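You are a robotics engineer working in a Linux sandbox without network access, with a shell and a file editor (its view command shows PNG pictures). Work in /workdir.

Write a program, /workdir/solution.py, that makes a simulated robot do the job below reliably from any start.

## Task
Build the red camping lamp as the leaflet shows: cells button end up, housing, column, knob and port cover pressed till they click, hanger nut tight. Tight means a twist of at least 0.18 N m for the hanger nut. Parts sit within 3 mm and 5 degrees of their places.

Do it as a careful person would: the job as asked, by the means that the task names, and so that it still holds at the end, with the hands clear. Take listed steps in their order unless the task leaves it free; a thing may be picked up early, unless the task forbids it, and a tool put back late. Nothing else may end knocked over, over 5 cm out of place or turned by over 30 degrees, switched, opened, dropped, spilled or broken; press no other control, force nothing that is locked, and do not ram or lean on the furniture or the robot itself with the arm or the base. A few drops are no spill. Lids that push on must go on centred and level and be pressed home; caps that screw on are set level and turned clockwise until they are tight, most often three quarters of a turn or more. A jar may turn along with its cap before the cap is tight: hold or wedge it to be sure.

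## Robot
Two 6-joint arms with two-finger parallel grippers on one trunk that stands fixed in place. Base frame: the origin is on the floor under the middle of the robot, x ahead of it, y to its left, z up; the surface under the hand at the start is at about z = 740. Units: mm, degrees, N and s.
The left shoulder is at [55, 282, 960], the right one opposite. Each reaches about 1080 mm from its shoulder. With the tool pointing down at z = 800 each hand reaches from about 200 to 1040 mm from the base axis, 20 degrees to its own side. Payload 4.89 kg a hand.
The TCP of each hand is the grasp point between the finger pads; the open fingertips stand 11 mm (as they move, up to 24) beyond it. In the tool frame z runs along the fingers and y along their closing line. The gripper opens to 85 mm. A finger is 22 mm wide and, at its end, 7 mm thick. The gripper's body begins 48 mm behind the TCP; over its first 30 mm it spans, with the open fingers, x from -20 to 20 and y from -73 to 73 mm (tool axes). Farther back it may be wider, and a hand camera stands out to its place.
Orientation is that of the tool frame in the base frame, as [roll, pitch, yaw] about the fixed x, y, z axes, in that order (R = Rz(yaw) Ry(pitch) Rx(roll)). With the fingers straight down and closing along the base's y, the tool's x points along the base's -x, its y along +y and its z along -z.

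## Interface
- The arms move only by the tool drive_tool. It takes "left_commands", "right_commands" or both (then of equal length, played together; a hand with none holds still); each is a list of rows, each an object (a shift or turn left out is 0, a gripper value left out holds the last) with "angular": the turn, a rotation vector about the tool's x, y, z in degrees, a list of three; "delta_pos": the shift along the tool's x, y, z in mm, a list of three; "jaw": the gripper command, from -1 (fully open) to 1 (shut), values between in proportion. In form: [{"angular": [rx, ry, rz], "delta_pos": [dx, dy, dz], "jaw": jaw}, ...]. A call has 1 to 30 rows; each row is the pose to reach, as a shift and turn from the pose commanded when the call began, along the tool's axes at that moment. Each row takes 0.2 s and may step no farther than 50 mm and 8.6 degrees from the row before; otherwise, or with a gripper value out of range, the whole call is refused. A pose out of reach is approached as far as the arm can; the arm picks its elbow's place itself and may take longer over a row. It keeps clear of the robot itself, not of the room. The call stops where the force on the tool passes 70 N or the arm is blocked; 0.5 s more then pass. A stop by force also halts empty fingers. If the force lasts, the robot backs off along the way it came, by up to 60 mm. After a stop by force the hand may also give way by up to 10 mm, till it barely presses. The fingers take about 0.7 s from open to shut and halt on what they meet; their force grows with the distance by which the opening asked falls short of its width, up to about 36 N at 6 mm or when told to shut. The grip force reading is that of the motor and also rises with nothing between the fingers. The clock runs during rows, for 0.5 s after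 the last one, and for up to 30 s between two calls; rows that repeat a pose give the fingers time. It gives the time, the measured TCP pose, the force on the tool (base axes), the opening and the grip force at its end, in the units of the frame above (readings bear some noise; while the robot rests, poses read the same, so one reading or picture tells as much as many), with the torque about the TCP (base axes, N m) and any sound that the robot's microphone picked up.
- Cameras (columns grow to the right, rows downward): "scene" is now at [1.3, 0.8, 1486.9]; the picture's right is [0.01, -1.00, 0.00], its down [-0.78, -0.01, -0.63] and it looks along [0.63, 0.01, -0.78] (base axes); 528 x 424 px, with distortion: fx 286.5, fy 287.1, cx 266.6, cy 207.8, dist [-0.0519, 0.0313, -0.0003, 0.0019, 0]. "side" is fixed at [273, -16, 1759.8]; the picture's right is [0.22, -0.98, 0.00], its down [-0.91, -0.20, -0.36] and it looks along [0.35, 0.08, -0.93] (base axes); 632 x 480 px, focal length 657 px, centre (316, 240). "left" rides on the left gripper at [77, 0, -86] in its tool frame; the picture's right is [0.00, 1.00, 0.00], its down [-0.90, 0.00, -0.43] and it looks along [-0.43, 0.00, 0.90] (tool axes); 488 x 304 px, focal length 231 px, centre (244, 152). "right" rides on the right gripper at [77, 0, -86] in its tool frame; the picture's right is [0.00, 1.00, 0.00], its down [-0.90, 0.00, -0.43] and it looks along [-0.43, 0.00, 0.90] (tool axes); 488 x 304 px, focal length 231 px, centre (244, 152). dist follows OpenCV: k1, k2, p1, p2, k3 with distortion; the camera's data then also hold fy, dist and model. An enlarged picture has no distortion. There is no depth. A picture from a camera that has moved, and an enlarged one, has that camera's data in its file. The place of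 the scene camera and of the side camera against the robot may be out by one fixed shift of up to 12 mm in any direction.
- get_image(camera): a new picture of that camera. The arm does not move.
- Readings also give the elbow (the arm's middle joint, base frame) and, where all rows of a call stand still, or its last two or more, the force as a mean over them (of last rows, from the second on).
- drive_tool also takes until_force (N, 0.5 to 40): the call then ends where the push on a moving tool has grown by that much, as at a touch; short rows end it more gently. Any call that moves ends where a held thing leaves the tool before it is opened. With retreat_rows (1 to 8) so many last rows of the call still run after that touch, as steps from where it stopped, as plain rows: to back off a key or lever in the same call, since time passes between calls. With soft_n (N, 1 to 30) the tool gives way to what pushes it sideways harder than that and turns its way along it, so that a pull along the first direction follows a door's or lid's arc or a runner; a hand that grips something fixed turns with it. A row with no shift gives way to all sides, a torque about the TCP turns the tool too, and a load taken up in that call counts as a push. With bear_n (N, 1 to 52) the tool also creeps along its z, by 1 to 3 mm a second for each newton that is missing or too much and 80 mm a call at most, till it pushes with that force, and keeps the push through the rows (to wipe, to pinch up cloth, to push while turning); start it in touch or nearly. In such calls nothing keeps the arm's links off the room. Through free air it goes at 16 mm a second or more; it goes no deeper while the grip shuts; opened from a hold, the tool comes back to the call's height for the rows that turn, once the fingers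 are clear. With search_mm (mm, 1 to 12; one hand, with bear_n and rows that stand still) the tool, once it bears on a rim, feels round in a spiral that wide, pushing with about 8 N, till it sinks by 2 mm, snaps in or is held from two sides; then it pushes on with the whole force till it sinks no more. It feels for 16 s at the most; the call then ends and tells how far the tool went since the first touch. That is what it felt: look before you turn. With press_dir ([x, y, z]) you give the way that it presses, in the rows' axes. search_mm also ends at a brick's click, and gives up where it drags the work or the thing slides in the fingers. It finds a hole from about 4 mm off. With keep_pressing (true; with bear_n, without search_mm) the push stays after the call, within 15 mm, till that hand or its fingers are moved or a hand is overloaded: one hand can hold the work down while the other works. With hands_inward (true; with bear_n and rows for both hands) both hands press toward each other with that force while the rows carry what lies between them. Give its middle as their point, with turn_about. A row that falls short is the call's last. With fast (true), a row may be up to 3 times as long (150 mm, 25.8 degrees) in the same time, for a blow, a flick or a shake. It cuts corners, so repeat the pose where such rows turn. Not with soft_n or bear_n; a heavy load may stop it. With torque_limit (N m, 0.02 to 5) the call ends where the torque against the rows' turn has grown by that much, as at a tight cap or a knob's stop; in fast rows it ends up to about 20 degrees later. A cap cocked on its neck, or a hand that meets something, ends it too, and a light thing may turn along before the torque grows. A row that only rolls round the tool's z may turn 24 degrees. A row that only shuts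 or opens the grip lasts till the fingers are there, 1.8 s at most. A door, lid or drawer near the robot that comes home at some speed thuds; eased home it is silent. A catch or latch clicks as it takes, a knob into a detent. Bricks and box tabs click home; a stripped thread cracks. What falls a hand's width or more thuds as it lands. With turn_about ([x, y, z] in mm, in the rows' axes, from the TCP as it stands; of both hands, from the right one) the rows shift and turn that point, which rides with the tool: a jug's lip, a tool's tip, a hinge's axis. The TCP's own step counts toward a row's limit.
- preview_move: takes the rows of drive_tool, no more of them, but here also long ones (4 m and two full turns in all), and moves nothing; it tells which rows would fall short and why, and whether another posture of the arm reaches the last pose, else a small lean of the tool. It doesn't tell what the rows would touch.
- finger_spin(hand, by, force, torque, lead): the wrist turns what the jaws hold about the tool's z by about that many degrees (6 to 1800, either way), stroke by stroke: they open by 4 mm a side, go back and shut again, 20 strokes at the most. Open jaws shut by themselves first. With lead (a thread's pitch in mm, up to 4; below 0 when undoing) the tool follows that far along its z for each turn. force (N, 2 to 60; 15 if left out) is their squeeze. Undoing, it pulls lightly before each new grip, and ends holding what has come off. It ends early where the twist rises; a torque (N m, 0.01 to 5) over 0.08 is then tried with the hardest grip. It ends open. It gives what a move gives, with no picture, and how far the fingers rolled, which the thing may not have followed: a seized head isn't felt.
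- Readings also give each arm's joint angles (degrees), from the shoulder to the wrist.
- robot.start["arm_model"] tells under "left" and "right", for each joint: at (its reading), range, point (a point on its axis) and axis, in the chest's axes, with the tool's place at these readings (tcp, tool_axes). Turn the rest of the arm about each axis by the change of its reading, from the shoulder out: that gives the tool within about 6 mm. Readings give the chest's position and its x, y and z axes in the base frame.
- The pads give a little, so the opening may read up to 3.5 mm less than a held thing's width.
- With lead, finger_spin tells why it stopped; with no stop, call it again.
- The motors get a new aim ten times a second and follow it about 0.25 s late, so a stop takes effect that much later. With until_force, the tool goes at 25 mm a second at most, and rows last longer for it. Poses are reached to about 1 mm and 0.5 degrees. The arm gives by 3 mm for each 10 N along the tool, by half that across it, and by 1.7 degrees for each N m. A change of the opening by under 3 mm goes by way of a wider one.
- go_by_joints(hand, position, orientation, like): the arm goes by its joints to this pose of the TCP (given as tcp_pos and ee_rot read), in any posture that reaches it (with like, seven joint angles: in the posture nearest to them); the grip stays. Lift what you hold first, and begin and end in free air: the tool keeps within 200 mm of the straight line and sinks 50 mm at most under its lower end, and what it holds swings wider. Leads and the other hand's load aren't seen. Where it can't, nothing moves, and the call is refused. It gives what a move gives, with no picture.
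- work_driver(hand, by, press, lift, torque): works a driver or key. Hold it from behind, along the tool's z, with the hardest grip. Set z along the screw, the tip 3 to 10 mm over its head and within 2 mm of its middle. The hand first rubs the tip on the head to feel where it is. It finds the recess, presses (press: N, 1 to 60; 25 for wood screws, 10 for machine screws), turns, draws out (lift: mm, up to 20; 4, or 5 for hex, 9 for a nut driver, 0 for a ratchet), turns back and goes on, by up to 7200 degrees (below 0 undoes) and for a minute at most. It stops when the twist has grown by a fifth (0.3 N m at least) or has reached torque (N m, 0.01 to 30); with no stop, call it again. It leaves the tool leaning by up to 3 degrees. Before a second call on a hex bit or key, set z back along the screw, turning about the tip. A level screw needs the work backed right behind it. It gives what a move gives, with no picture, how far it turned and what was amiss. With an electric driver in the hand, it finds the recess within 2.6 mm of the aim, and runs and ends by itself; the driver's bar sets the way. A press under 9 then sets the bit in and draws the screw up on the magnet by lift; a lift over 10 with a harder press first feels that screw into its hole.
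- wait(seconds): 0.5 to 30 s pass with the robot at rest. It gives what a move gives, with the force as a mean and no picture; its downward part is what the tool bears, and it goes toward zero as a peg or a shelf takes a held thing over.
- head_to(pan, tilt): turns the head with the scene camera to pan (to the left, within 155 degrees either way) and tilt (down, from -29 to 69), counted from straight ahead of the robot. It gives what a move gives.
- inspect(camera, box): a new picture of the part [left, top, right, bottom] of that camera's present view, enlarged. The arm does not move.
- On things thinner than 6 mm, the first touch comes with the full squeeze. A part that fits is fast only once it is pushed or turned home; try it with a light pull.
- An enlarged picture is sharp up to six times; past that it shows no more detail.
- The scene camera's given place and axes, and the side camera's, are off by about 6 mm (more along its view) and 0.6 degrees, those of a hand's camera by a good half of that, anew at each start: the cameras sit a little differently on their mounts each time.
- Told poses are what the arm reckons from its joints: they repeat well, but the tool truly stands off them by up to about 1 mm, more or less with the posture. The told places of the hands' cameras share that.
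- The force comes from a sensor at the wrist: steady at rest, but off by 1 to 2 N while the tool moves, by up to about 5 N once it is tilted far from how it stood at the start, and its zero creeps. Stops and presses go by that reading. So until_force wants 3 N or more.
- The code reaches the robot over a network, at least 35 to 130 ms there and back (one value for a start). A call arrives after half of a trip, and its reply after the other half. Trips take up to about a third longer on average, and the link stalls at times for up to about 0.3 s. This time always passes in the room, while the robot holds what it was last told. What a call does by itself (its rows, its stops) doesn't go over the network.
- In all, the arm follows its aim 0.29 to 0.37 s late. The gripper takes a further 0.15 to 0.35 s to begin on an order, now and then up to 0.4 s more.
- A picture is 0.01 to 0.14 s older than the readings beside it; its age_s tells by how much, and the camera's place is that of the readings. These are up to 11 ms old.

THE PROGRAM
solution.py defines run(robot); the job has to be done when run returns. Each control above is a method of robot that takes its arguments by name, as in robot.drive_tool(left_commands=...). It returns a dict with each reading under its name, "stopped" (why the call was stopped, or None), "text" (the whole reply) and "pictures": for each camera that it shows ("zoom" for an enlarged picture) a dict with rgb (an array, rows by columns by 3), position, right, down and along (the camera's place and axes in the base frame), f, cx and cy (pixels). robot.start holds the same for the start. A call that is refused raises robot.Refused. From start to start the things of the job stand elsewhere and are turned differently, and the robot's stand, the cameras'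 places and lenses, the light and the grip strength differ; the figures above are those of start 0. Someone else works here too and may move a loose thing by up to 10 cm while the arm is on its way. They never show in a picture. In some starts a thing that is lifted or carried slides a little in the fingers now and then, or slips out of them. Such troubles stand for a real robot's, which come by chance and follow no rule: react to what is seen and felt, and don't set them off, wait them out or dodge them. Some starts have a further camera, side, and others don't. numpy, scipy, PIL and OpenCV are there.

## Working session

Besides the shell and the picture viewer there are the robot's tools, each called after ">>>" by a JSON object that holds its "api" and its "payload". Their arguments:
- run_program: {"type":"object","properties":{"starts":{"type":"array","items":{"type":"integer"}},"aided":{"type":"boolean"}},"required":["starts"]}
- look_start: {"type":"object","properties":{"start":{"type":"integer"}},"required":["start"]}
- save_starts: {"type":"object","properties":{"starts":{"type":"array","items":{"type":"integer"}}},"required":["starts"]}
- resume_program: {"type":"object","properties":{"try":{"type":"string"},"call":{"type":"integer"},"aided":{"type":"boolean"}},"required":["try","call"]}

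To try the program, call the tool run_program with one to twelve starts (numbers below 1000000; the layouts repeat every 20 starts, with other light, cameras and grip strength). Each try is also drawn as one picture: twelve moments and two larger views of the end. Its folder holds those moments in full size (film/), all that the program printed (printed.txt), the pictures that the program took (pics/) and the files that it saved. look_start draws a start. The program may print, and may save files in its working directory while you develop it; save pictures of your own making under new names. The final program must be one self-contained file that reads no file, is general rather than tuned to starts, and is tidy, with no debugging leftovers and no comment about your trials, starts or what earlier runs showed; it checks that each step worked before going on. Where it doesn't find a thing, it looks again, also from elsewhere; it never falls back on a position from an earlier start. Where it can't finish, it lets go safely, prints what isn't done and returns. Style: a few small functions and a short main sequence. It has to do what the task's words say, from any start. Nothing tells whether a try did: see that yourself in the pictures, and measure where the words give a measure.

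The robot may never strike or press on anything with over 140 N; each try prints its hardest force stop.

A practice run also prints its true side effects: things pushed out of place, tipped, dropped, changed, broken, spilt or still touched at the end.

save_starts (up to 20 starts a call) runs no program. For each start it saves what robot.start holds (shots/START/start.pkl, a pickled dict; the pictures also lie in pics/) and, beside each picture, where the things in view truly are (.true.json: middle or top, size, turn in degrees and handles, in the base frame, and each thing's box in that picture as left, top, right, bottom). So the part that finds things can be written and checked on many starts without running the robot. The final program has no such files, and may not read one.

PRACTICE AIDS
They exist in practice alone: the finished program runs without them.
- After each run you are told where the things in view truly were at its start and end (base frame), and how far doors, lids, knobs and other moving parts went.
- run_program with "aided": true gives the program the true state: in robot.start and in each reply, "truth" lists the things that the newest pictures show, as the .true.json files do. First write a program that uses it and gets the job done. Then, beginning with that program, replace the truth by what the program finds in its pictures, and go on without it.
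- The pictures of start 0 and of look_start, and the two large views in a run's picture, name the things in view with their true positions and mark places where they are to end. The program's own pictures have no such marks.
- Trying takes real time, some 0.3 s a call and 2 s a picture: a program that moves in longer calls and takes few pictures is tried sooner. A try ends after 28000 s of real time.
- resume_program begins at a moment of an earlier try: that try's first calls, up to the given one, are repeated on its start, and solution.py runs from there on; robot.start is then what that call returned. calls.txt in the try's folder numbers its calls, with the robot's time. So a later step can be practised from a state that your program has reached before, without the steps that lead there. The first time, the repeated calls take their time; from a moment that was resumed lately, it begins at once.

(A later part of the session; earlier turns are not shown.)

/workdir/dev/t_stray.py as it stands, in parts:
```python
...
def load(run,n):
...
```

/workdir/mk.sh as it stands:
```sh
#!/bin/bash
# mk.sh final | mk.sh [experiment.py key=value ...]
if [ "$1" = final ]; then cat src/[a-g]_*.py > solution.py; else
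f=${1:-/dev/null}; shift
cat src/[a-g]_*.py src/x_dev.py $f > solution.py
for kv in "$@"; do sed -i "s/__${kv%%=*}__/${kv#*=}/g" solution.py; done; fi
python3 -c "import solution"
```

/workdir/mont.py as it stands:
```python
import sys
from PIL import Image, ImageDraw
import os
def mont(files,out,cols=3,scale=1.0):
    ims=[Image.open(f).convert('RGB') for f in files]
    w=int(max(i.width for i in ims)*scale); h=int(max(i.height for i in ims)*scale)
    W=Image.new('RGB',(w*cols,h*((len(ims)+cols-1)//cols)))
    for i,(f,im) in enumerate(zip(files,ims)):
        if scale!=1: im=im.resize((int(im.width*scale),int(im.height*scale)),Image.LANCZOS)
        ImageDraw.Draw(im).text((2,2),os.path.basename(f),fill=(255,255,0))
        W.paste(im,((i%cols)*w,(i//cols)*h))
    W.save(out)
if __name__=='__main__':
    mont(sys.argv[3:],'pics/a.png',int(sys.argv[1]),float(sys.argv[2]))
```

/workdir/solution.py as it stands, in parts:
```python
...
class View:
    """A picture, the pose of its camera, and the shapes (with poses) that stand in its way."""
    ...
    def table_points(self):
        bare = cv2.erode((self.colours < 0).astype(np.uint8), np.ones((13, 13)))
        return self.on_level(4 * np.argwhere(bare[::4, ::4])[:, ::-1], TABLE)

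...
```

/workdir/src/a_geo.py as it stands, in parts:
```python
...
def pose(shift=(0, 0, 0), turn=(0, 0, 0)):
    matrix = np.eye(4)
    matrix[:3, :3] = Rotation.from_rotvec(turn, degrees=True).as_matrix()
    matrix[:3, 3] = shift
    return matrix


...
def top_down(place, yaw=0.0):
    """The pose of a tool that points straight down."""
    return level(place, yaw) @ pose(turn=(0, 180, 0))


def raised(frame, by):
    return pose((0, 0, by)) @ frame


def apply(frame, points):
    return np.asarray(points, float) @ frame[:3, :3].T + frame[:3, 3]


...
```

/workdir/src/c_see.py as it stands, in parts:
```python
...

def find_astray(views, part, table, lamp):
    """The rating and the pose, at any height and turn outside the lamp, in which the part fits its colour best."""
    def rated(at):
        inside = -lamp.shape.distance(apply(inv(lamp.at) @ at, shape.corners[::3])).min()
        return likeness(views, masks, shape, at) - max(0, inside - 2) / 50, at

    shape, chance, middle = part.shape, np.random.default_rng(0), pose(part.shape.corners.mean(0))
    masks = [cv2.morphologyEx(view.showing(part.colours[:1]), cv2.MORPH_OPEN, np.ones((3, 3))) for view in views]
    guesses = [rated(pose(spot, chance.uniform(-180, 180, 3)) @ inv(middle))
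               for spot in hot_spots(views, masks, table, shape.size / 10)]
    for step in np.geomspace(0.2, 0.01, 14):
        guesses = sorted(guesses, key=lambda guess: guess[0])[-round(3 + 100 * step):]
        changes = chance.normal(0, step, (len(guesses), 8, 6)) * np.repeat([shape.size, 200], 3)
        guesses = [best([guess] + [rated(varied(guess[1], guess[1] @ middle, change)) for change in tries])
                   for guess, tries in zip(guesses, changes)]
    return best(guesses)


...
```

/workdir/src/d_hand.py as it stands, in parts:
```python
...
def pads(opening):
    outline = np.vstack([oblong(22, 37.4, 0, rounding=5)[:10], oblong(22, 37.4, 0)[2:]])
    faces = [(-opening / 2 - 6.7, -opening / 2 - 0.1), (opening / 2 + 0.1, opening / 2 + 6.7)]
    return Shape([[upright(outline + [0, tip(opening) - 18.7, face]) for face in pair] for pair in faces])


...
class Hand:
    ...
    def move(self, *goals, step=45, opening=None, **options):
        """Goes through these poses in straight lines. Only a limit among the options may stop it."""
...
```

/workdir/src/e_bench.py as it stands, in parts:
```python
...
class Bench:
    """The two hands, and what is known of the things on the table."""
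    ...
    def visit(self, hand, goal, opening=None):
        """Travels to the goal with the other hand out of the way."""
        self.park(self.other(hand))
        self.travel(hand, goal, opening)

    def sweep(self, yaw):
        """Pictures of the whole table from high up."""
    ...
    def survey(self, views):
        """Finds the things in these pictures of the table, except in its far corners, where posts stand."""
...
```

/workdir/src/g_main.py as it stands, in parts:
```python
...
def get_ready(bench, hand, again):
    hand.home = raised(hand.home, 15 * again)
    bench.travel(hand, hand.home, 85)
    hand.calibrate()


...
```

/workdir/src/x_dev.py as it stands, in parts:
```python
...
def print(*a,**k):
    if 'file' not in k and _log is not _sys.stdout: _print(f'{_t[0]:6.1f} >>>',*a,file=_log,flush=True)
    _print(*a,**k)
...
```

>>> {"api": "run_program", "payload": {"starts": [27,31,32], "aided": true}}

```text
start 27: the program ran to its end; ended at 1647 s after 916 calls; force stops 0; side effects: none; picture: runs/028_start27/film.png
truly, at the start (base frame, mm): lamp base middle [582.0, -44.0, 758.0], turned -1.0 degrees; green cell middle [640.0, 354.0, 773.0], turned 119.0 degrees; green cell middle [640.0, -129.0, 773.0], turned 89.0 degrees; circuit board middle [733.0, -42.0, 744.0], turned 56.0 degrees; cooling ring middle [681.0, -529.0, 746.0], turned -158.0 degrees; reflector cone middle [439.0, -368.0, 749.0], turned 177.0 degrees; white diffuser middle [455.0, -466.0, 777.0], turned -99.0 degrees; red hood middle [796.0, -347.0, 746.0], turned -108.0 degrees; red housing middle [769.0, 250.0, 772.0], turned 117.0 degrees; yellow knob middle [555.0, -187.0, 748.0], turned -35.0 degrees; port cover middle [678.0,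 -70.0, 748.0], turned 18.0 degrees; light column middle [635.0, -232.0, 799.0], turned -112.0 degrees; hanger nut middle [665.0, -304.0, 759.0], turned -72.0 degrees; cell stand middle [605.0, 145.0, 751.0], turned -90.0 degrees; column stand middle [635.0, -232.0, 748.0], turned -112.0 degrees; leaflet middle [891.0, -47.0, 873.0], turned -87.0 degrees
truly, at the end (base frame, mm): lamp base middle [581.0, -44.0, 758.0], turned -1.0 degrees; green cell middle [550.0, -36.0, 779.0], turned 56.0 degrees; green cell middle [576.0, -37.0, 779.0], turned -140.0 degrees; circuit board middle [562.0, -58.0, 778.0], turned -1.0 degrees; cooling ring middle [621.0, -53.0, 783.0], turned -126.0 degrees; reflector cone middle [439.0, -368.0, 749.0], turned 177.0 degrees; white diffuser middle [455.0, -466.0, 777.0], turned -99.0 degrees; red hood middle [796.0, -347.0, 746.0], turned -108.0 degrees; red housing middle [563.0, -43.0, 799.0], turned 116.0 degrees; yellow knob middle [621.0, -64.0, 774.0], turned 152.0 degrees; port cover middle [621.0, -24.0, 768.0], turned -3.0 degrees; light column middle [563.0, -43.0, 870.0], turned -44.0 degrees; hanger nut middle [665.0, -304.0, 759.0], turned -72.0 degrees; column stand middle [635.0, -232.0, 748.0], turned -112.0 degrees; cell stand middle [605.0, 146.0, 751.0], turned -90.0 degrees
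DROP first cell from 136 off 1 [([-30.0, 8.0, 39.0], 'tilt', 0, 'foot', 6), ([59.0, -84.0, 33.0], 'tilt', 0, 'foot', 0)]
Mishap: dropped.
DROP second cell from 136 off 9 [([-30.0, 7.0, 39.0], 'tilt', 0, 'foot', 6), ([-27.0, 85.0, 9.0], 'tilt', 90, 'foot', -2)]
Mishap: dropped.
Mishap: the fingers met something over the second cell.
DROP board from 137 off 8 [([-255.0, -27.0, 15.0], 'tilt', 90, 'foot', 0)]
Mishap: dropped.
Mishap: the board is not where it was.
Mishap: the board is not where it was.
Mishap: the board is not where it was.
DROP port cover from 136 off 18 [([27.0, 7.0, 31.0], 'tilt', 90, 'foot', 26)]
Mishap: dropped.
DROP knob from 137 off 12 [([29.0, -28.0, 33.0], 'tilt', 0, 'foot', 26)]
Mishap: dropped.
DROP housing from 137 off 2 [([-18.0, 0.0, 57.0], 'tilt', 0, 'foot', 26)]
Mishap: dropped.
DROP column from 134 off 8 [([-105.0, 143.0, 9.0], 'tilt', 90, 'foot', -4)]
Mishap: dropped.
DROP ring from 206 off 17 [([41.0, -9.0, 42.0], 'tilt', 133, 'foot', 22)]
Mishap: dropped.
Mishap: the ring is not where it was.
Mishap: the ring is not where it was.
Mishap: the ring is not where it was.
Mishap: the ring is not where it was.
Mishap: the ring is not where it was.
Mishap: the ring is not where it was.
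Mishap: the ring is not where it was.
Not mounted: ring, cone, diffuser, hood, nut

start 31: the program ran to its end; ended at 1324 s after 709 calls; force stops 0; side effects: none; picture: runs/028_start31/film.png
truly, at the start (base frame, mm): lamp base middle [683.0, 12.0, 758.0], turned 8.0 degrees; green cell middle [646.0, 400.0, 773.0], turned -112.0 degrees; green cell middle [721.0, 128.0, 773.0], turned 83.0 degrees; circuit board middle [749.0, 229.0, 744.0], turned 2.0 degrees; cooling ring middle [555.0, -78.0, 746.0], turned -98.0 degrees; reflector cone middle [662.0, -262.0, 749.0], turned 96.0 degrees; white diffuser middle [750.0, -204.0, 777.0], turned -65.0 degrees; red hood middle [556.0, -364.0, 746.0], turned 173.0 degrees; red housing middle [717.0, 466.0, 772.0], turned 178.0 degrees; yellow knob middle [745.0, -123.0, 748.0], turned 154.0 degrees; port cover middle [791.0, 344.0, 748.0], turned 143.0 degrees; light column middle [655.0, -143.0, 799.0], turned -109.0 degrees; hanger nut middle [707.0, -364.0, 759.0], turned 149.0 degrees; cell stand middle [655.0, 245.0, 751.0], turned -90.0 degrees; column stand middle [655.0, -143.0, 748.0], turned -109.0 degrees
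truly, at the end (base frame, mm): lamp base middle [683.0, 12.0, 758.0], turned 8.0 degrees; green cell middle [651.0, 15.0, 779.0], turned -127.0 degrees; green cell middle [677.0, 19.0, 779.0], turned 127.0 degrees; circuit board middle [667.0, -4.0, 778.0], turned 8.0 degrees; cooling ring middle [555.0, -78.0, 746.0], turned -98.0 degrees; reflector cone middle [662.0, -262.0, 749.0], turned 96.0 degrees; white diffuser middle [750.0, -204.0, 777.0], turned -65.0 degrees; red hood middle [556.0, -364.0, 746.0], turned 173.0 degrees; red housing middle [665.0, 10.0, 800.0], turned 169.0 degrees; yellow knob middle [725.0, -2.0, 774.0], turned 93.0 degrees; port cover middle [720.0, 37.0, 768.0], turned -172.0 degrees; light column middle [655.0, -143.0, 799.0], turned -109.0 degrees; hanger nut middle [707.0, -364.0, 759.0], turned 149.0 degrees; cell stand middle [655.0, 245.0, 751.0], turned -90.0 degrees
DROP first cell from 135 off 12 [([-19.0, 11.0, 58.0], 'tilt', 0, 'foot', 26), ([54.0, 109.0, 32.0], 'tilt', 0, 'foot', 0)]
Mishap: dropped.
DROP second cell from 136 off 8 [([-31.0, 7.0, 38.0], 'tilt', 1, 'foot', 6), ([-21.0, 24.0, 38.0], 'tilt', 74, 'foot', 18)]
Mishap: dropped.
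DROP board from 137 off 8 [([-11.0, -7.0, 53.0], 'tilt', 3, 'foot', 26)]
Mishap: dropped.
DROP port cover from 136 off 23 [([35.0, -0.0, 34.0], 'tilt', 0, 'foot', 26)]
Mishap: dropped.
Mishap: the fingers missed the port cover.
DROP knob from 137 off 19 [([35.0, 1.0, 33.0], 'tilt', 0, 'foot', 26)]
Mishap: dropped.
DROP housing from 137 off 6 [([-18.0, 1.0, 58.0], 'tilt', 0, 'foot', 27)]
Mishap: dropped.
Mishap: the base is not where it was.
Mishap: the base is not where it was.
Mishap: the base is not where it was.
Mishap: the base is not where it was.
Mishap: the base is not where it was.
Mishap: the base is not where it was.
Mishap: the base is not where it was.
Not mounted: housing, column, ring, cone, diffuser, hood, nut

start 32: the program ran to its end; ended at 2333 s after 1289 calls; force stops 0; side effects: none; picture: runs/028_start32/film.png
truly, at the start (base frame, mm): lamp base middle [546.0, -99.0, 758.0], turned -46.0 degrees; green cell middle [692.0, 79.0, 773.0], turned 101.0 degrees; green cell middle [531.0, 34.0, 773.0], turned -120.0 degrees; circuit board middle [696.0, 141.0, 744.0], turned -135.0 degrees; cooling ring middle [454.0, -235.0, 746.0], turned -144.0 degrees; reflector cone middle [689.0, -158.0, 749.0], turned -164.0 degrees; white diffuser middle [580.0, -441.0, 777.0], turned -13.0 degrees; red hood middle [678.0, -354.0, 746.0], turned -46.0 degrees; red housing middle [752.0, 252.0, 772.0], turned -158.0 degrees; yellow knob middle [654.0, -92.0, 748.0], turned 175.0 degrees; port cover middle [660.0, 28.0, 748.0], turned 175.0 degrees; light column middle [594.0, -256.0, 799.0], turned -120.0 degrees; hanger nut middle [710.0, -494.0, 759.0], turned -112.0 degrees; column stand middle [594.0, -256.0, 748.0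], turned -120.0 degrees; cell stand middle [605.0, 145.0, 751.0], turned -90.0 degrees; leaflet middle [847.0, -70.0, 873.0], turned -91.0 degrees
truly, at the end (base frame, mm): lamp base middle [546.0, -99.0, 758.0], turned -46.0 degrees; green cell middle [548.0, -90.0, 779.0], turned -102.0 degrees; green cell middle [530.0, -72.0, 779.0], turned -147.0 degrees; circuit board middle [523.0, -96.0, 778.0], turned -46.0 degrees; cooling ring middle [534.0, -86.0, 832.0], turned 6.0 degrees; reflector cone middle [1025.0, 314.0, 756.0], turned -20.0 degrees; white diffuser middle [580.0, -441.0, 777.0], turned -13.0 degrees; red hood middle [678.0, -354.0, 746.0], turned -46.0 degrees; red housing middle [534.0, -86.0, 799.0], turned 156.0 degrees; yellow knob middle [560.0, -141.0, 774.0], turned -68.0 degrees; port cover middle [589.0, -113.0, 768.0], turned 134.0 degrees; light column middle [534.0, -86.0, 870.0], turned -16.0 degrees; hanger nut middle [710.0, -494.0, 759.0], turned -112.0 degrees; column stand middle [594.0, -256.0, 748.0], turned -120.0 degrees; cell stand middle [605.0, 145.0, 751.0], turned -90.0 degrees
DROP first cell from 136 off 17 [([-24.0, 229.0, 33.0], 'tilt', 0, 'foot', 0), ([26.0, -9.0, 39.0], 'tilt', 98, 'foot', 24)]
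Mishap: dropped.
DROP second cell from 134 off 23 [([-4.0, 71.0, 21.0], 'tilt', 117, 'foot', -4), ([-30.0, 7.0, 38.0], 'tilt', 0, 'foot', 6)]
Mishap: dropped.
DROP board from 136 off 26 [([-365.0, 29.0, 15.0], 'tilt', 90, 'foot', 0)]
Mishap: dropped.
Mishap: the board is not where it was.
Mishap: the board is not where it was.
Mishap: the board is not where it was.
Mishap: the board is not where it was.
DROP port cover from 136 off 17 [([42.0, 4.0, 33.0], 'tilt', 0, 'foot', 26)]
Mishap: dropped.
DROP knob from 136 off 12 [([-75.0, -172.0, 8.0], 'tilt', 180, 'foot', 0)]
Mishap: dropped.
DROP housing from 137 off 18 [([-103.0, -30.0, 32.0], 'tilt', 0, 'foot', 0)]
Mishap: dropped.
DROP column from 135 off 15 [([-3.0, -7.0, 138.0], 'tilt', 0, 'foot', 86)]
Mishap: dropped.
DROP ring from 210 off 21 [([166.0, -4.0, 5.0], 'tilt', 0, 'foot', 0)]
Mishap: dropped.
DROP cone from 209 off 24 [([43.0, 631.0, 15.0], 'tilt', 126, 'foot', -9)]
Mishap: dropped.
Mishap: the cone is not where it was.
Mishap: the cone is not where it was.
Mishap: the cone is not where it was.
Mishap: the cone is not where it was.
Mishap: the cone is not where it was.
Mishap: the cone is not where it was.
Mishap: the cone is not where it was.
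Not mounted: cone, diffuser, hood, nut
```

```bash
cd /workdir; for s in 27 31 32; do echo == $s; grep -h "DROP\|Mishap\|astray\|trace\|recognise base\|find_on_lamp" runs/028_start$s/log.txt | cut -c1-150 | sed 's/  */ /g' | awk '/DROP/{printf "\n"} {printf "%s | ", $0}' | sed 's/ fit find_on_lamp change [^s]*share/ fol/g; s/recognise base[^o]*off/base/g; s/>>> Mishap: dropped.//g; s/find_astray/fa/g; s/ middle [^|]*//g' | cut -c1-700; done
```

```text
== 27
 50.5 base [ 1.9 -0.1 0.2] 0.94 431 | 
 72.7 >>> DROP first cell from 136 off 1 [([-30.0, 8.0, 39.0], 'tilt', 0, 'foot', 6), ([59.0, -84.0, 33.0], 'tilt', 0, 'foot', 0)] |  72.7  |  124.3 base [1.3 0.1 0.1] 0.87 359 |  124.3 fol 0.95 216 | 
 141.5 >>> DROP second cell from 136 off 9 [([-30.0, 7.0, 39.0], 'tilt', 0, 'foot', 6), ([-27.0, 85.0, 9.0], 'tilt', 90, 'foot', -2)] |  141.5  |  194.8 base [1.3 0.2 0.1] 0.9 478 |  194.8 fol 0.18 -148 |  209.1 >>> Mishap: the fingers met something over the second cell. |  255.2 base [ 1.8 -0.2 0.1] 0.91 488 |  255.2 fol 0.2 -140 | 
 378.6 >>> DROP board from 137 off 8 [([-255.0, -27.0, 15.0], 'tilt', 90, 'foot', 0)] |  378.6  |  431.4 base [ 1.2 -0.3 0.1] 0.88 526 |  431.4 fol 0.23 -144 |  431.4 fa 0.38|  431.4 trace 1 table rating 0.2 ('astray', 'board', array([-258., -29., 30.]), 'tilt', np.float64(115.0)) |  465.6 >>> Mishap: the board is not where it was. |  514.1 base [1.7 0.4 0.2] 0.89 535 |  514.1 fol 0.27 -120 |  514.1 fa 0.49|  514.1 trace 2 table rating 0.31 ('astray', 'board', array([-118., 186., 21.]), 'tilt', np.float64(72.0)) |  553.7 >>> Mishap: the board is not where it was. |  604.8 base [ 1.5 -0.5 0.1] 0.9 555 |  604.8 fol 0.2 -146 |  604.8 fa 0.48|  604.8 trace 3 table rating 0.27 ('astray', 'board',
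 766.1 >>> DROP port cover from 136 off 18 [([27.0, 7.0, 31.0], 'tilt', 90, 'foot', 26)] |  766.1  |  815.0 base [ 1.4 -0.6 0.1] 0.76 402 |  815.0 fol 0.22 -166 |  815.0 fa 0.66|  815.0 trace 4 table rating 0.23 ('astray', 'port cover', array([25., 8., 38.]), 'tilt', np.float64(68.0)) | 
 915.2 >>> DROP knob from 137 off 12 [([29.0, -28.0, 33.0], 'tilt', 0, 'foot', 26)] |  915.2  |  966.3 base [0.6 0.1 0.2] 0.81 521 |  966.3 fol 0.07 -237 |  966.3 fa 0.76|  966.3 trace 5 table rating 0.2 ('astray', 'knob', array([ 28., -27., 34.]), 'tilt', np.float64(159.0)) | 
1047.2 >>> DROP housing from 137 off 2 [([-18.0, 0.0, 57.0], 'tilt', 0, 'foot', 26)] | 1047.2  | 1097.0 base [1.8 0.3 0.1] 0.48 -32 | 1097.0 fol 0.95 271 | 
1132.6 >>> DROP column from 134 off 8 [([-105.0, 143.0, 9.0], 'tilt', 90, 'foot', -4)] | 1132.6  | 1182.2 base [0.9 0. 0.4] 0.88 555 | 1182.2 fol 0.18 -159 | 1182.2 fa 0.64| 1182.2 trace 6 table rating 0.65 False | 
1262.6 >>> DROP ring from 206 off 17 [([41.0, -9.0, 42.0], 'tilt', 133, 'foot', 22)] | 1262.6  | 1312.1 base [0.8 0.2 0.1] 0.79 515 | 1312.1 fol 0.29 -98 | 1312.1 fa 0.29| 1312.1 trace 7 table rating 0.3 False | 1321.3 >>> Mishap: the ring is not where it was. | 1366.5 base [0.4 0.6 0.1] 0.8 527 | 1366.5 fol 0.28 -75 | 1366.5 fa 0.31| 1366.5 trace 8 table rating 0.3 False | 1375.6 >>> Mishap: the ring is not where it was. | 1420.1 base [0.8 0.7 0.1] 0.79 518 | 1420.1 fol 0.3 -93 | 1420.1 fa 0.29| 1420.1 trace 9 table rating 0.28 False | 1428.8 >>> Mishap: the ring is not where it was. | 1472.7 base [0.6 0. 0.2] 0.8 529 | 1472.7 fol 0.27 -63 | 1472.7 fa 0.3| 1472.7 trace 10 table rating 0.3 F
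== 31
 55.6 base [2.8 1.4 1.1] 0.94 412 | 
 73.6 >>> DROP first cell from 135 off 12 [([-19.0, 11.0, 58.0], 'tilt', 0, 'foot', 26), ([54.0, 109.0, 32.0], 'tilt', 0, 'foot', 0)] |  73.6  |  129.9 base [2.3 1.9 1. ] 0.81 289 |  129.9 fol 0.17 -147 |  129.9 fa 0.55|  129.9 trace 1 table rating 0.2 ('astray', 'first cell', array([-21., 10., 56.]), 'tilt', np.float64(176.0)) | 
 210.1 >>> DROP second cell from 136 off 8 [([-31.0, 7.0, 38.0], 'tilt', 1, 'foot', 6), ([-21.0, 24.0, 38.0], 'tilt', 74, 'foot', 18)] |  210.1  |  265.3 base [2.2 0.9 0.4] 0.74 253 |  265.3 fol 0.3 -92 |  265.3 fa 0.63|  265.3 trace 2 table rating 0.24 ('astray', 'second cell', array([-20., 22., 42.]), 'tilt', np.float64(107.0)) | 
 386.9 >>> DROP board from 137 off 8 [([-11.0, -7.0, 53.0], 'tilt', 3, 'foot', 26)] |  386.9  |  445.5 base [2.6 1.4 0.5] 0.78 366 |  445.5 fol 0.25 -124 |  445.5 fa 0.37|  445.5 trace 3 table rating 0.2 ('astray', 'board', array([-15., -11., 68.]), 'tilt', np.float64(158.0)) | 
 566.2 >>> DROP port cover from 136 off 23 [([35.0, -0.0, 34.0], 'tilt', 0, 'foot', 26)] |  566.2  |  620.8 base [2.5 1.4 0.2] 0.75 371 |  620.8 fol 0.29 -113 |  620.8 fa 0.64|  620.8 trace 4 table rating 0.22 ('astray', 'port cover', array([35., -3., 40.]), 'tilt', np.float64(117.0)) |  668.3 >>> Mishap: the fingers missed the port cover. |  719.7 base [2.8 1.8 0.3] 0.75 382 |  719.7 fol 0.28 -117 | 
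 804.3 >>> DROP knob from 137 off 19 [([35.0, 1.0, 33.0], 'tilt', 0, 'foot', 26)] |  804.3  |  860.8 base [3.3 1.3 0.2] 0.75 408 |  860.8 fol 0.12 -212 |  860.8 fa 0.77|  860.8 trace 5 table rating 0.2 ('astray', 'knob', array([34., 0., 38.]), 'tilt', np.float64(136.0)) | 
 941.7 >>> DROP housing from 137 off 6 [([-18.0, 1.0, 58.0], 'tilt', 0, 'foot', 27)] |  941.7  |  993.5 base [ 7.3 6.2 -0. ] 0.2 -473 |  993.5 >>> Mishap: the base is not where it was. | 1048.1 base [0.4 4.6 0. ] 0.16 -705 | 1048.1 >>> Mishap: the base is not where it was. | 1102.6 base [-4.8 -5.7 -0. ] 0.18 -675 | 1102.6 >>> Mishap: the base is not where it was. | 1156.3 base [ 2.3 -2.6 0. ] 0.14 -734 | 1156.3 >>> Mishap: the base is not where it was. | 1210.0 base [ 6.1 -5.4 -0. ] 0.18 -646 | 1210.0 >>> Mishap: the base is not where it was. | 1264.1 base [ 7.2 -6.1 0. ] 0.19 -607 | 1264.1 >>> Mishap: the base is not where it was. | 1318.0 base [ 4.2 -7. 0. ] 0.22 -454 | 1318.0 >>> Mishap: 
== 32
 47.9 base [ 0.8 -0.3 0.4] 0.82 291 | 
 68.5 >>> DROP first cell from 136 off 17 [([-24.0, 229.0, 33.0], 'tilt', 0, 'foot', 0), ([26.0, -9.0, 39.0], 'tilt', 98, 'foot', 24)] |  68.5  |  116.7 base [0.8 0.5 0.2] 0.71 196 |  116.7 fol 0.24 -113 |  116.7 fa 0.74|  116.7 trace 1 table rating 0.2 ('astray', 'first cell', array([ 24., -10., 41.]), 'tilt', np.float64(99.0)) | 
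 223.8 >>> DROP second cell from 134 off 23 [([-4.0, 71.0, 21.0], 'tilt', 117, 'foot', -4), ([-30.0, 7.0, 38.0], 'tilt', 0, 'foot', 6)] |  223.8  |  273.2 base [0.4 0.4 0.1] 0.81 349 |  273.2 fol 0.2 -140 |  273.2 fa 0.78|  273.2 trace 2 table rating 0.47 ('astray', 'second cell', array([-5., 68., 26.]), 'tilt', np.float64(116.0)) | 
 396.4 >>> DROP board from 136 off 26 [([-365.0, 29.0, 15.0], 'tilt', 90, 'foot', 0)] |  396.4  |  445.9 base [0.6 0.3 0.1] 0.82 410 |  445.9 fol 0.34 -110 |  445.9 fa 0.0|  445.9 trace 3 table rating 0.2 False |  514.8 base [ 0.5 -0.1 0.2] 0.82 567 |  514.8 fol 0.3 -180 |  514.8 fa 0.59|  514.8 trace 4 table rating 0.43 ('astray', 'board', array([-365., 23., 13.]), 'tilt', np.float64(92.0)) |  549.1 >>> Mishap: the board is not where it was. |  592.7 base [ 1.2 -0.2 0.2] 0.82 403 |  592.7 fol 0.3 -138 |  592.7 fa 0.45|  592.7 trace 5 table rating 0.28 ('astray', 'board', array([-161., 35., 21.]), 'tilt', np.float64(70.0)) |  623.5 >>> Mishap: the board is not where it was. |  667.7 base [ 0
 887.4 >>> DROP port cover from 136 off 17 [([42.0, 4.0, 33.0], 'tilt', 0, 'foot', 26)] |  887.4  |  932.9 base [0.7 0.3 0.1] 0.69 292 |  932.9 fol 0.18 -157 |  932.9 fa 0.68|  932.9 trace 8 table rating 0.2 ('astray', 'port cover', array([41., 3., 43.]), 'tilt', np.float64(147.0)) | 
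1021.6 >>> DROP knob from 136 off 12 [([-75.0, -172.0, 8.0], 'tilt', 180, 'foot', 0)] | 1021.6  | 1073.2 base [0.5 0.3 0.1] 0.69 297 | 1073.2 fol 0.09 -233 | 
1156.2 >>> DROP housing from 137 off 18 [([-103.0, -30.0, 32.0], 'tilt', 0, 'foot', 0)] | 1156.2  | 1203.9 base [0.8 0.4 0.2] 0.71 361 | 1203.9 fol 0.34 -95 | 
1252.6 >>> DROP column from 135 off 15 [([-3.0, -7.0, 138.0], 'tilt', 0, 'foot', 86)] | 1252.6  | 1300.2 base [0.5 0.8 0.2] 0.69 257 | 1300.2 fol 0.2 -143 | 1300.2 fa 0.55| 1300.2 trace 9 table rating 0.37 ('astray', 'column', array([ -3., -7., 143.]), 'tilt', np.float64(173.0)) | 
1386.9 >>> DROP ring from 210 off 21 [([166.0, -4.0, 5.0], 'tilt', 0, 'foot', 0)] | 1386.9  | 1434.2 base [0.2 0.6 0.2] 0.82 504 | 1434.2 fol 0.26 -66 | 
1481.5 >>> DROP cone from 209 off 24 [([43.0, 631.0, 15.0], 'tilt', 126, 'foot', -9)] | 1481.5  | 1527.2 base [0.3 0.1 0.2] 0.79 485 | 1527.2 fol 0.43 -40 | 1527.2 fa 0.1| 1527.2 trace 10 table rating 0.2 False | 1593.0 base [-0.7 0.3 0.2] 0.77 554 | 1593.0 fol 0.47 -18 | 1593.0 fa 0.21| 1593.0 trace 11 table rating 0.48 False | 1610.0 >>> Mishap: the cone is not where it was. | 1650.3 base [0.4 0.6 0.1] 0.81 525 | 1650.3 fol 0.41 -51 | 1650.3 fa 0.12| 1650.3 trace 12 table rating 0.2 False | 1714.1 base [-0.4 0.3 0.2] 0.77 557 | 1714.1 fol 0.37 -73 | 1714.1 fa 0.23| 1714.1 trace 13 table rating 0.47 False | 1731.8 >>> Mishap: the cone is not where it was. | 1772.7 base [0.1 0.3 0.1] 0.79 49
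```

```bash
cd /workdir; ls runs/028_start31/*.jpg | tail -8 | tr '\n' ' '; grep " survey " runs/028_start31/log.txt | tail -3; python3 mont.py 3 0.8 $(ls runs/028_start31/*drop_housing.jpg) $(ls runs/028_start31/*rec_base.jpg | tail -1)  $(ls runs/028_start27/*drop_ring.jpg) $(ls runs/028_start27/*rec_ring.jpg | tail -1) $(ls runs/028_start32/*rec_cone.jpg | tail -1) $(ls runs/028_start32/*rec_board.jpg | head -3 | tail -1)
```

```text
runs/028_start31/v085_drop_housing.jpg runs/028_start31/v086_rec_base.jpg runs/028_start31/v087_rec_base.jpg runs/028_start31/v088_rec_base.jpg runs/028_start31/v089_rec_base.jpg runs/028_start31/v090_rec_base.jpg runs/028_start31/v091_rec_base.jpg runs/028_start31/v092_rec_base.jpg 1192.6   survey leafl[942 -59] base[ 767 -204](0.45) stand[654 243] colum[ 655 -143] diffu[715  40](0.40) housi[ 554 -364] hood[663   9](0.42) nut[ 706 -365] ring[553 -78] cone[ 663 -265] stand[ 654 -145]
1246.3   survey leafl[942 -60] base[ 767 -204](0.46) stand[653 244] colum[ 655 -144] diffu[714  38](0.40) housi[ 554 -365] hood[663   8](0.42) nut[ 706 -365] ring[554 -79] cone[ 662 -264] stand[ 654 -145]
1300.5   survey leafl[941 -59] base[ 771 -208](0.45) stand[652 244] colum[ 655 -144] diffu[714  38](0.40) housi[ 555 -365] hood[663   8](0.41) nut[ 706 -365] ring[553 -79] cone[ 661 -264] stand[ 654 -145]
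```

View /workdir/pics/a.png

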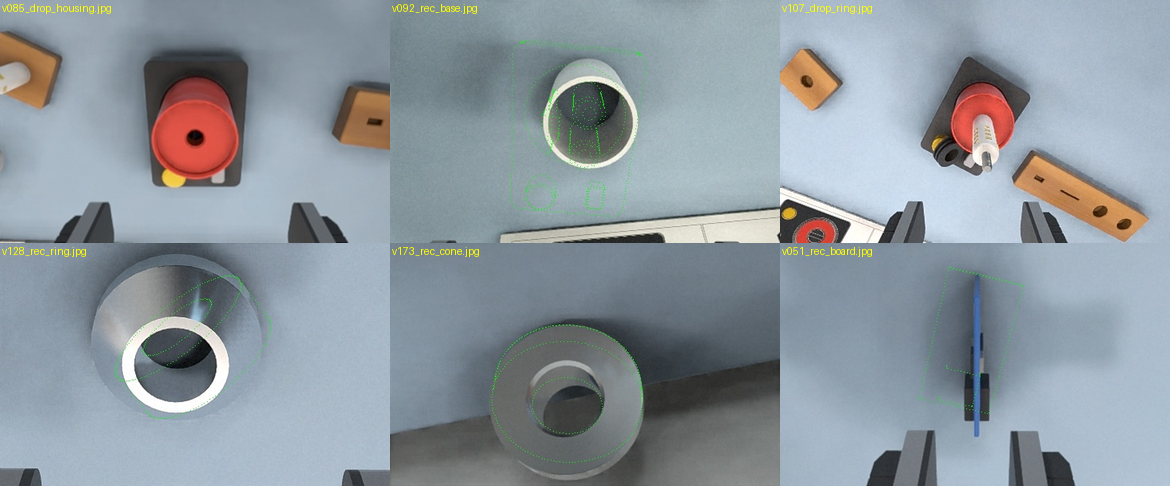

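```bash
cd /workdir; awk '$1>1590 && $1<1615' runs/028_start32/log.txt | cut -c1-200; cat > dev/e10.py <<'E'
def run(robot):
    b=Bench(robot)
    for h in b.hands: get_ready(b,h,False)
    b.survey(b.sweep(0)); t=b.table
    print('table',t.min(0).round(),t.max(0).round(),np.percentile(t[:,0],99.5).round())
    h=b.hands[0]; y=min(t[:,1].max()-170,380)
    start=pose((t[:,0].max()-90,y,930),(0,-50,0))@top_down((0,0,0))
    b.visit(h,start,20)
    for z in (0,-110):
        h.move(raised(start,z))
        h.move(pose((260,0,0))@h.tool,step=10,until_force=4)
        print('stop',h.reply['stopped'],'tip x',apply(h.tool,pads(h.opening).corners)[:,0].max().round(),h.force)
        h.move(start)
E
./mk.sh dev/e10.py
```

```text
1593.0    recognise base [545.86 -99.44 740.22] [ -0.    0.  -45.6] off [-0.7  0.3  0.2] 0.77 554
1593.0    fit find_on_lamp change [ 0.11 -0.41  7.82] [-1.7 -0.5  0.1] share 0.47 -18
1593.0    find_astray 0.21 middle [ 911. -193.  889.]
1593.0   trace 11 table rating 0.48 False
1593.0   plan cone left set_down w 42.0 d 5.2 lean 20 cost 1.4 at [1021.  317.  750.]
1604.7       r move {} [ 398.7 -429.2  997.7] err [-1.3  0.8 -2.3] roll -25 F [-0.6  0.6 -0.5] Mz -0.01 w 84.8 
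1610.0       l move {} [1013.3  320.2  848.2] err [-0.9  0.9 -3.6] roll 23 F [-0.6 -0.5  0.9] Mz 0.05 w 50.8 
1610.0    recognise cone [1021.43  313.42  759.06] [180.  -0.   0.] off [ 0.3 -3.3 19.1] 0.41 -62
1610.0 >>> Mishap: the cone is not where it was.
1614.5       l move {} [ 470.   387.6 1040.1] err [-0.   2.6  0.1] roll 14 F [ 0.  -0.2 -0.4] Mz 0.02 w 84.8 
```

>>> {"api": "run_program", "payload": {"starts": [27], "aided": true}}

```text
start 27: the program ran to its end; ended at 72 s after 39 calls; force stops 0; side effects: none; picture: runs/029_start27/film.png
truly, at the start (base frame, mm): lamp base middle [582.0, -44.0, 758.0], turned -1.0 degrees; green cell middle [640.0, 354.0, 773.0], turned 119.0 degrees; green cell middle [640.0, -129.0, 773.0], turned 89.0 degrees; circuit board middle [733.0, -42.0, 744.0], turned 56.0 degrees; cooling ring middle [681.0, -529.0, 746.0], turned -158.0 degrees; reflector cone middle [439.0, -368.0, 749.0], turned 177.0 degrees; white diffuser middle [455.0, -466.0, 777.0], turned -99.0 degrees; red hood middle [796.0, -347.0, 746.0], turned -108.0 degrees; red housing middle [769.0, 250.0, 772.0], turned 117.0 degrees; yellow knob middle [555.0, -187.0, 748.0], turned -35.0 degrees; port cover middle [678.0, -70.0, 748.0], turned 18.0 degrees; light column middle [635.0, -232.0, 799.0], turned -112.0 degrees; hanger nut middle [665.0, -304.0, 759.0], turned -72.0 degrees; cell stand middle [605.0, 145.0, 751.0], turned -90.0 degrees; column stand middle [635.0, -232.0, 748.0], turned -112.0 degrees; leaflet middle [891.0, -47.0, 873.0], turned -87.0 degrees
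truly, at the end (base frame, mm): lamp base middle [582.0, -44.0, 758.0], turned -1.0 degrees; green cell middle [640.0, 354.0, 773.0], turned 119.0 degrees; green cell middle [640.0, -129.0, 773.0], turned 89.0 degrees; circuit board middle [733.0, -42.0, 744.0], turned 56.0 degrees; cooling ring middle [681.0, -529.0, 746.0], turned -158.0 degrees; reflector cone middle [439.0, -368.0, 749.0], turned 177.0 degrees; white diffuser middle [455.0, -466.0, 777.0], turned -99.0 degrees; red hood middle [796.0, -347.0, 746.0], turned -108.0 degrees; red housing middle [769.0, 250.0, 772.0], turned 117.0 degrees; yellow knob middle [555.0, -187.0, 748.0], turned -35.0 degrees; port cover middle [678.0, -70.0, 748.0], turned 18.0 degrees; light column middle [635.0, -232.0, 799.0], turned -112.0 degrees; hanger nut middle [665.0, -304.0, 759.0], turned -72.0 degrees; column stand middle [635.0, -232.0, 748.0], turned -112.0 degrees; leaflet middle [891.0, -47.0, 873.0], turned -87.0 degrees; cell stand middle [605.0, 145.0, 751.0], turned -90.0 degrees
table [ 335. -682.  740.] [1016.  506.  740.] 989.0
stop stopped in row 12 (left hand): the force on the tool changed by as much as was asked; the commanded pose now lies on the row's line, as far along as the tool got tip x 1048.0 [ 0.   2.  -0.7]
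stop stopped in row 12 (left hand): the force on the tool changed by as much as was asked; the commanded pose now lies on the row's line, as far along as the tool got tip x 1048.0 [ 0.7  1.7 -0.9]
```

```bash
cd /workdir; ./mk.sh final; sed -n 1,30p dev/t_fake.py; cat > /tmp/t2.py <<'E'
import sys,glob,pickle; sys.path[:0]=['/workdir','/workdir/dev']
import solution as S, numpy as np
W=np.array([(0,-1),(1,-1),(1,0),(1,1)])
def rep(n,views):
    t=np.vstack([v.table_points() for v in views]); r=t[:,:2]@W.T
    print(n,len(views),len(t),'max',r.max(0).round(),'below by', [(r.max(0)-np.percentile(r,p,axis=0)).round().astype(int).tolist() for p in(99.99,99.9,99.5)])
for f in sorted(glob.glob('runs/02[78]_start*/survey01.pkl'))+['runs/028_start32/survey11.pkl']:
    d=pickle.load(open(f,'rb')); rep(f,[S.View(p,c) for p,c,bl in d['views']])
for f in sorted(glob.glob('runs/016_start*/data.pkl')):
    d=pickle.load(open(f,'rb'))
    try: rep(f,[S.View(v[0],v[1]) for v in d['views']])
    except Exception as e: print(type(d),list(d)[:5] if isinstance(d,dict) else len(d),e); break
E
python3 /tmp/t2.py
```

```text
import sys,time,io; sys.path[:0]=['/workdir','/workdir/dev']
import solution as S, fake, numpy as np, data
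from c1 import tpose
from c2 import TN
sets=data.sets(); S._DRAW=False
S.fit=lambda v,s,at,*a,**k:S.Fit(at,1.,100); S.coarse_fit=lambda *a:np.zeros(6); S.recognise=lambda v,t:S.Fit(t.at,1.,100); S.Hand.calibrate=lambda h:None
S.tighten=lambda h:None
EDGE=[-565]; S.View.table_points=lambda v:np.array([[0,EDGE[0],0.]]); S.View.begin_search=lambda v,t:None
def take(self,part,at,width):
    self.reply[self.name+'_opening']=self.robot.r[self.name+'_opening']=self.opening=width; self.part,self.hold,self.width=part,S.inv(self.tool)@at,width
S.Hand.take=take
def feel(self,goal): self.move(S.raised(goal,8) if sys._getframe(1).f_code.co_name=='insert' and self.part.shape not in(S.RING,S.CONE) else S.raised(goal,35) if sys._getframe(1).f_code.co_name=='set_down' else goal); self.reply['text']='snap'
S.Hand.feel=feel
for s in map(int,sys.argv[1:]):
    def spot(self,views,th):
        spot0(self,views,th); return 1
    def spot0(self,views,th):
        if th.at is None:
            t=[t for t in sets[s]['truth'] if t['name']==TN.get(th.name,th.name)][th.name=='second cell']; th.at=tpose(t)
            if t['tilt']>45 and th.name=='port cover': th.at[2,3]+=S.TABLE-th.corners[:,2].min()
    S.Bench.spot=spot; EDGE[0]={1:-616,4:-615,6:-615,2:-660,3:-660,7:-660,12:-660}.get(s%20,-565)
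    S._log=io.StringIO(); r=fake.Fake(s%20); t0=time.time(); print('==',s)
    S.run(r); L=S._log.getvalue().split('\n')
    open(f'/tmp/fake{s}.txt','w').write('\n'.join(L))
    print('\n'.join(l for l in L if ' plan ' in l and ('None' not in l and 'board' not in l or float(l.split('cost')[1].split()[0])>3)))
    print('calls',r.n,'t',round(r.r['t']),'cpu',round(time.time()-t0))
runs/027_start26/survey01.pkl 12 69619 max [ 626. 1627. 1070. 1599.] below by [[1, 26, 1, 21], [4, 72, 9, 69], [11, 142, 28, 140]]
runs/027_start27/survey01.pkl 12 68309 max [ 682. 1623. 1019. 1499.] below by [[3, 22, 1, 20], [11, 68, 7, 64], [19, 135, 25, 116]]
runs/028_start27/survey01.pkl 12 69731 max [ 682. 1610. 1019. 1494.] below by [[4, 10, 0, 14], [11, 58, 3, 56], [19, 122, 26, 110]]
runs/028_start31/survey01.pkl 12 69543 max [ 577. 1622. 1068. 1619.] below by [[1, 29, 0, 20], [4, 79, 5, 70], [12, 152, 23, 140]]
runs/028_start32/survey01.pkl 12 62363 max [ 683. 1618. 1018. 1496.] below by [[3, 17, 0, 21], [11, 62, 1, 60], [18, 126, 18, 109]]
runs/028_start32/survey11.pkl 24 133541 max [ 683. 1619. 1028. 1513.] below by [[6, 22, 1, 21], [13, 88, 7, 68], [28, 167, 21, 120]]
<class 'dict'> ['views', 'truth'] 0
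```

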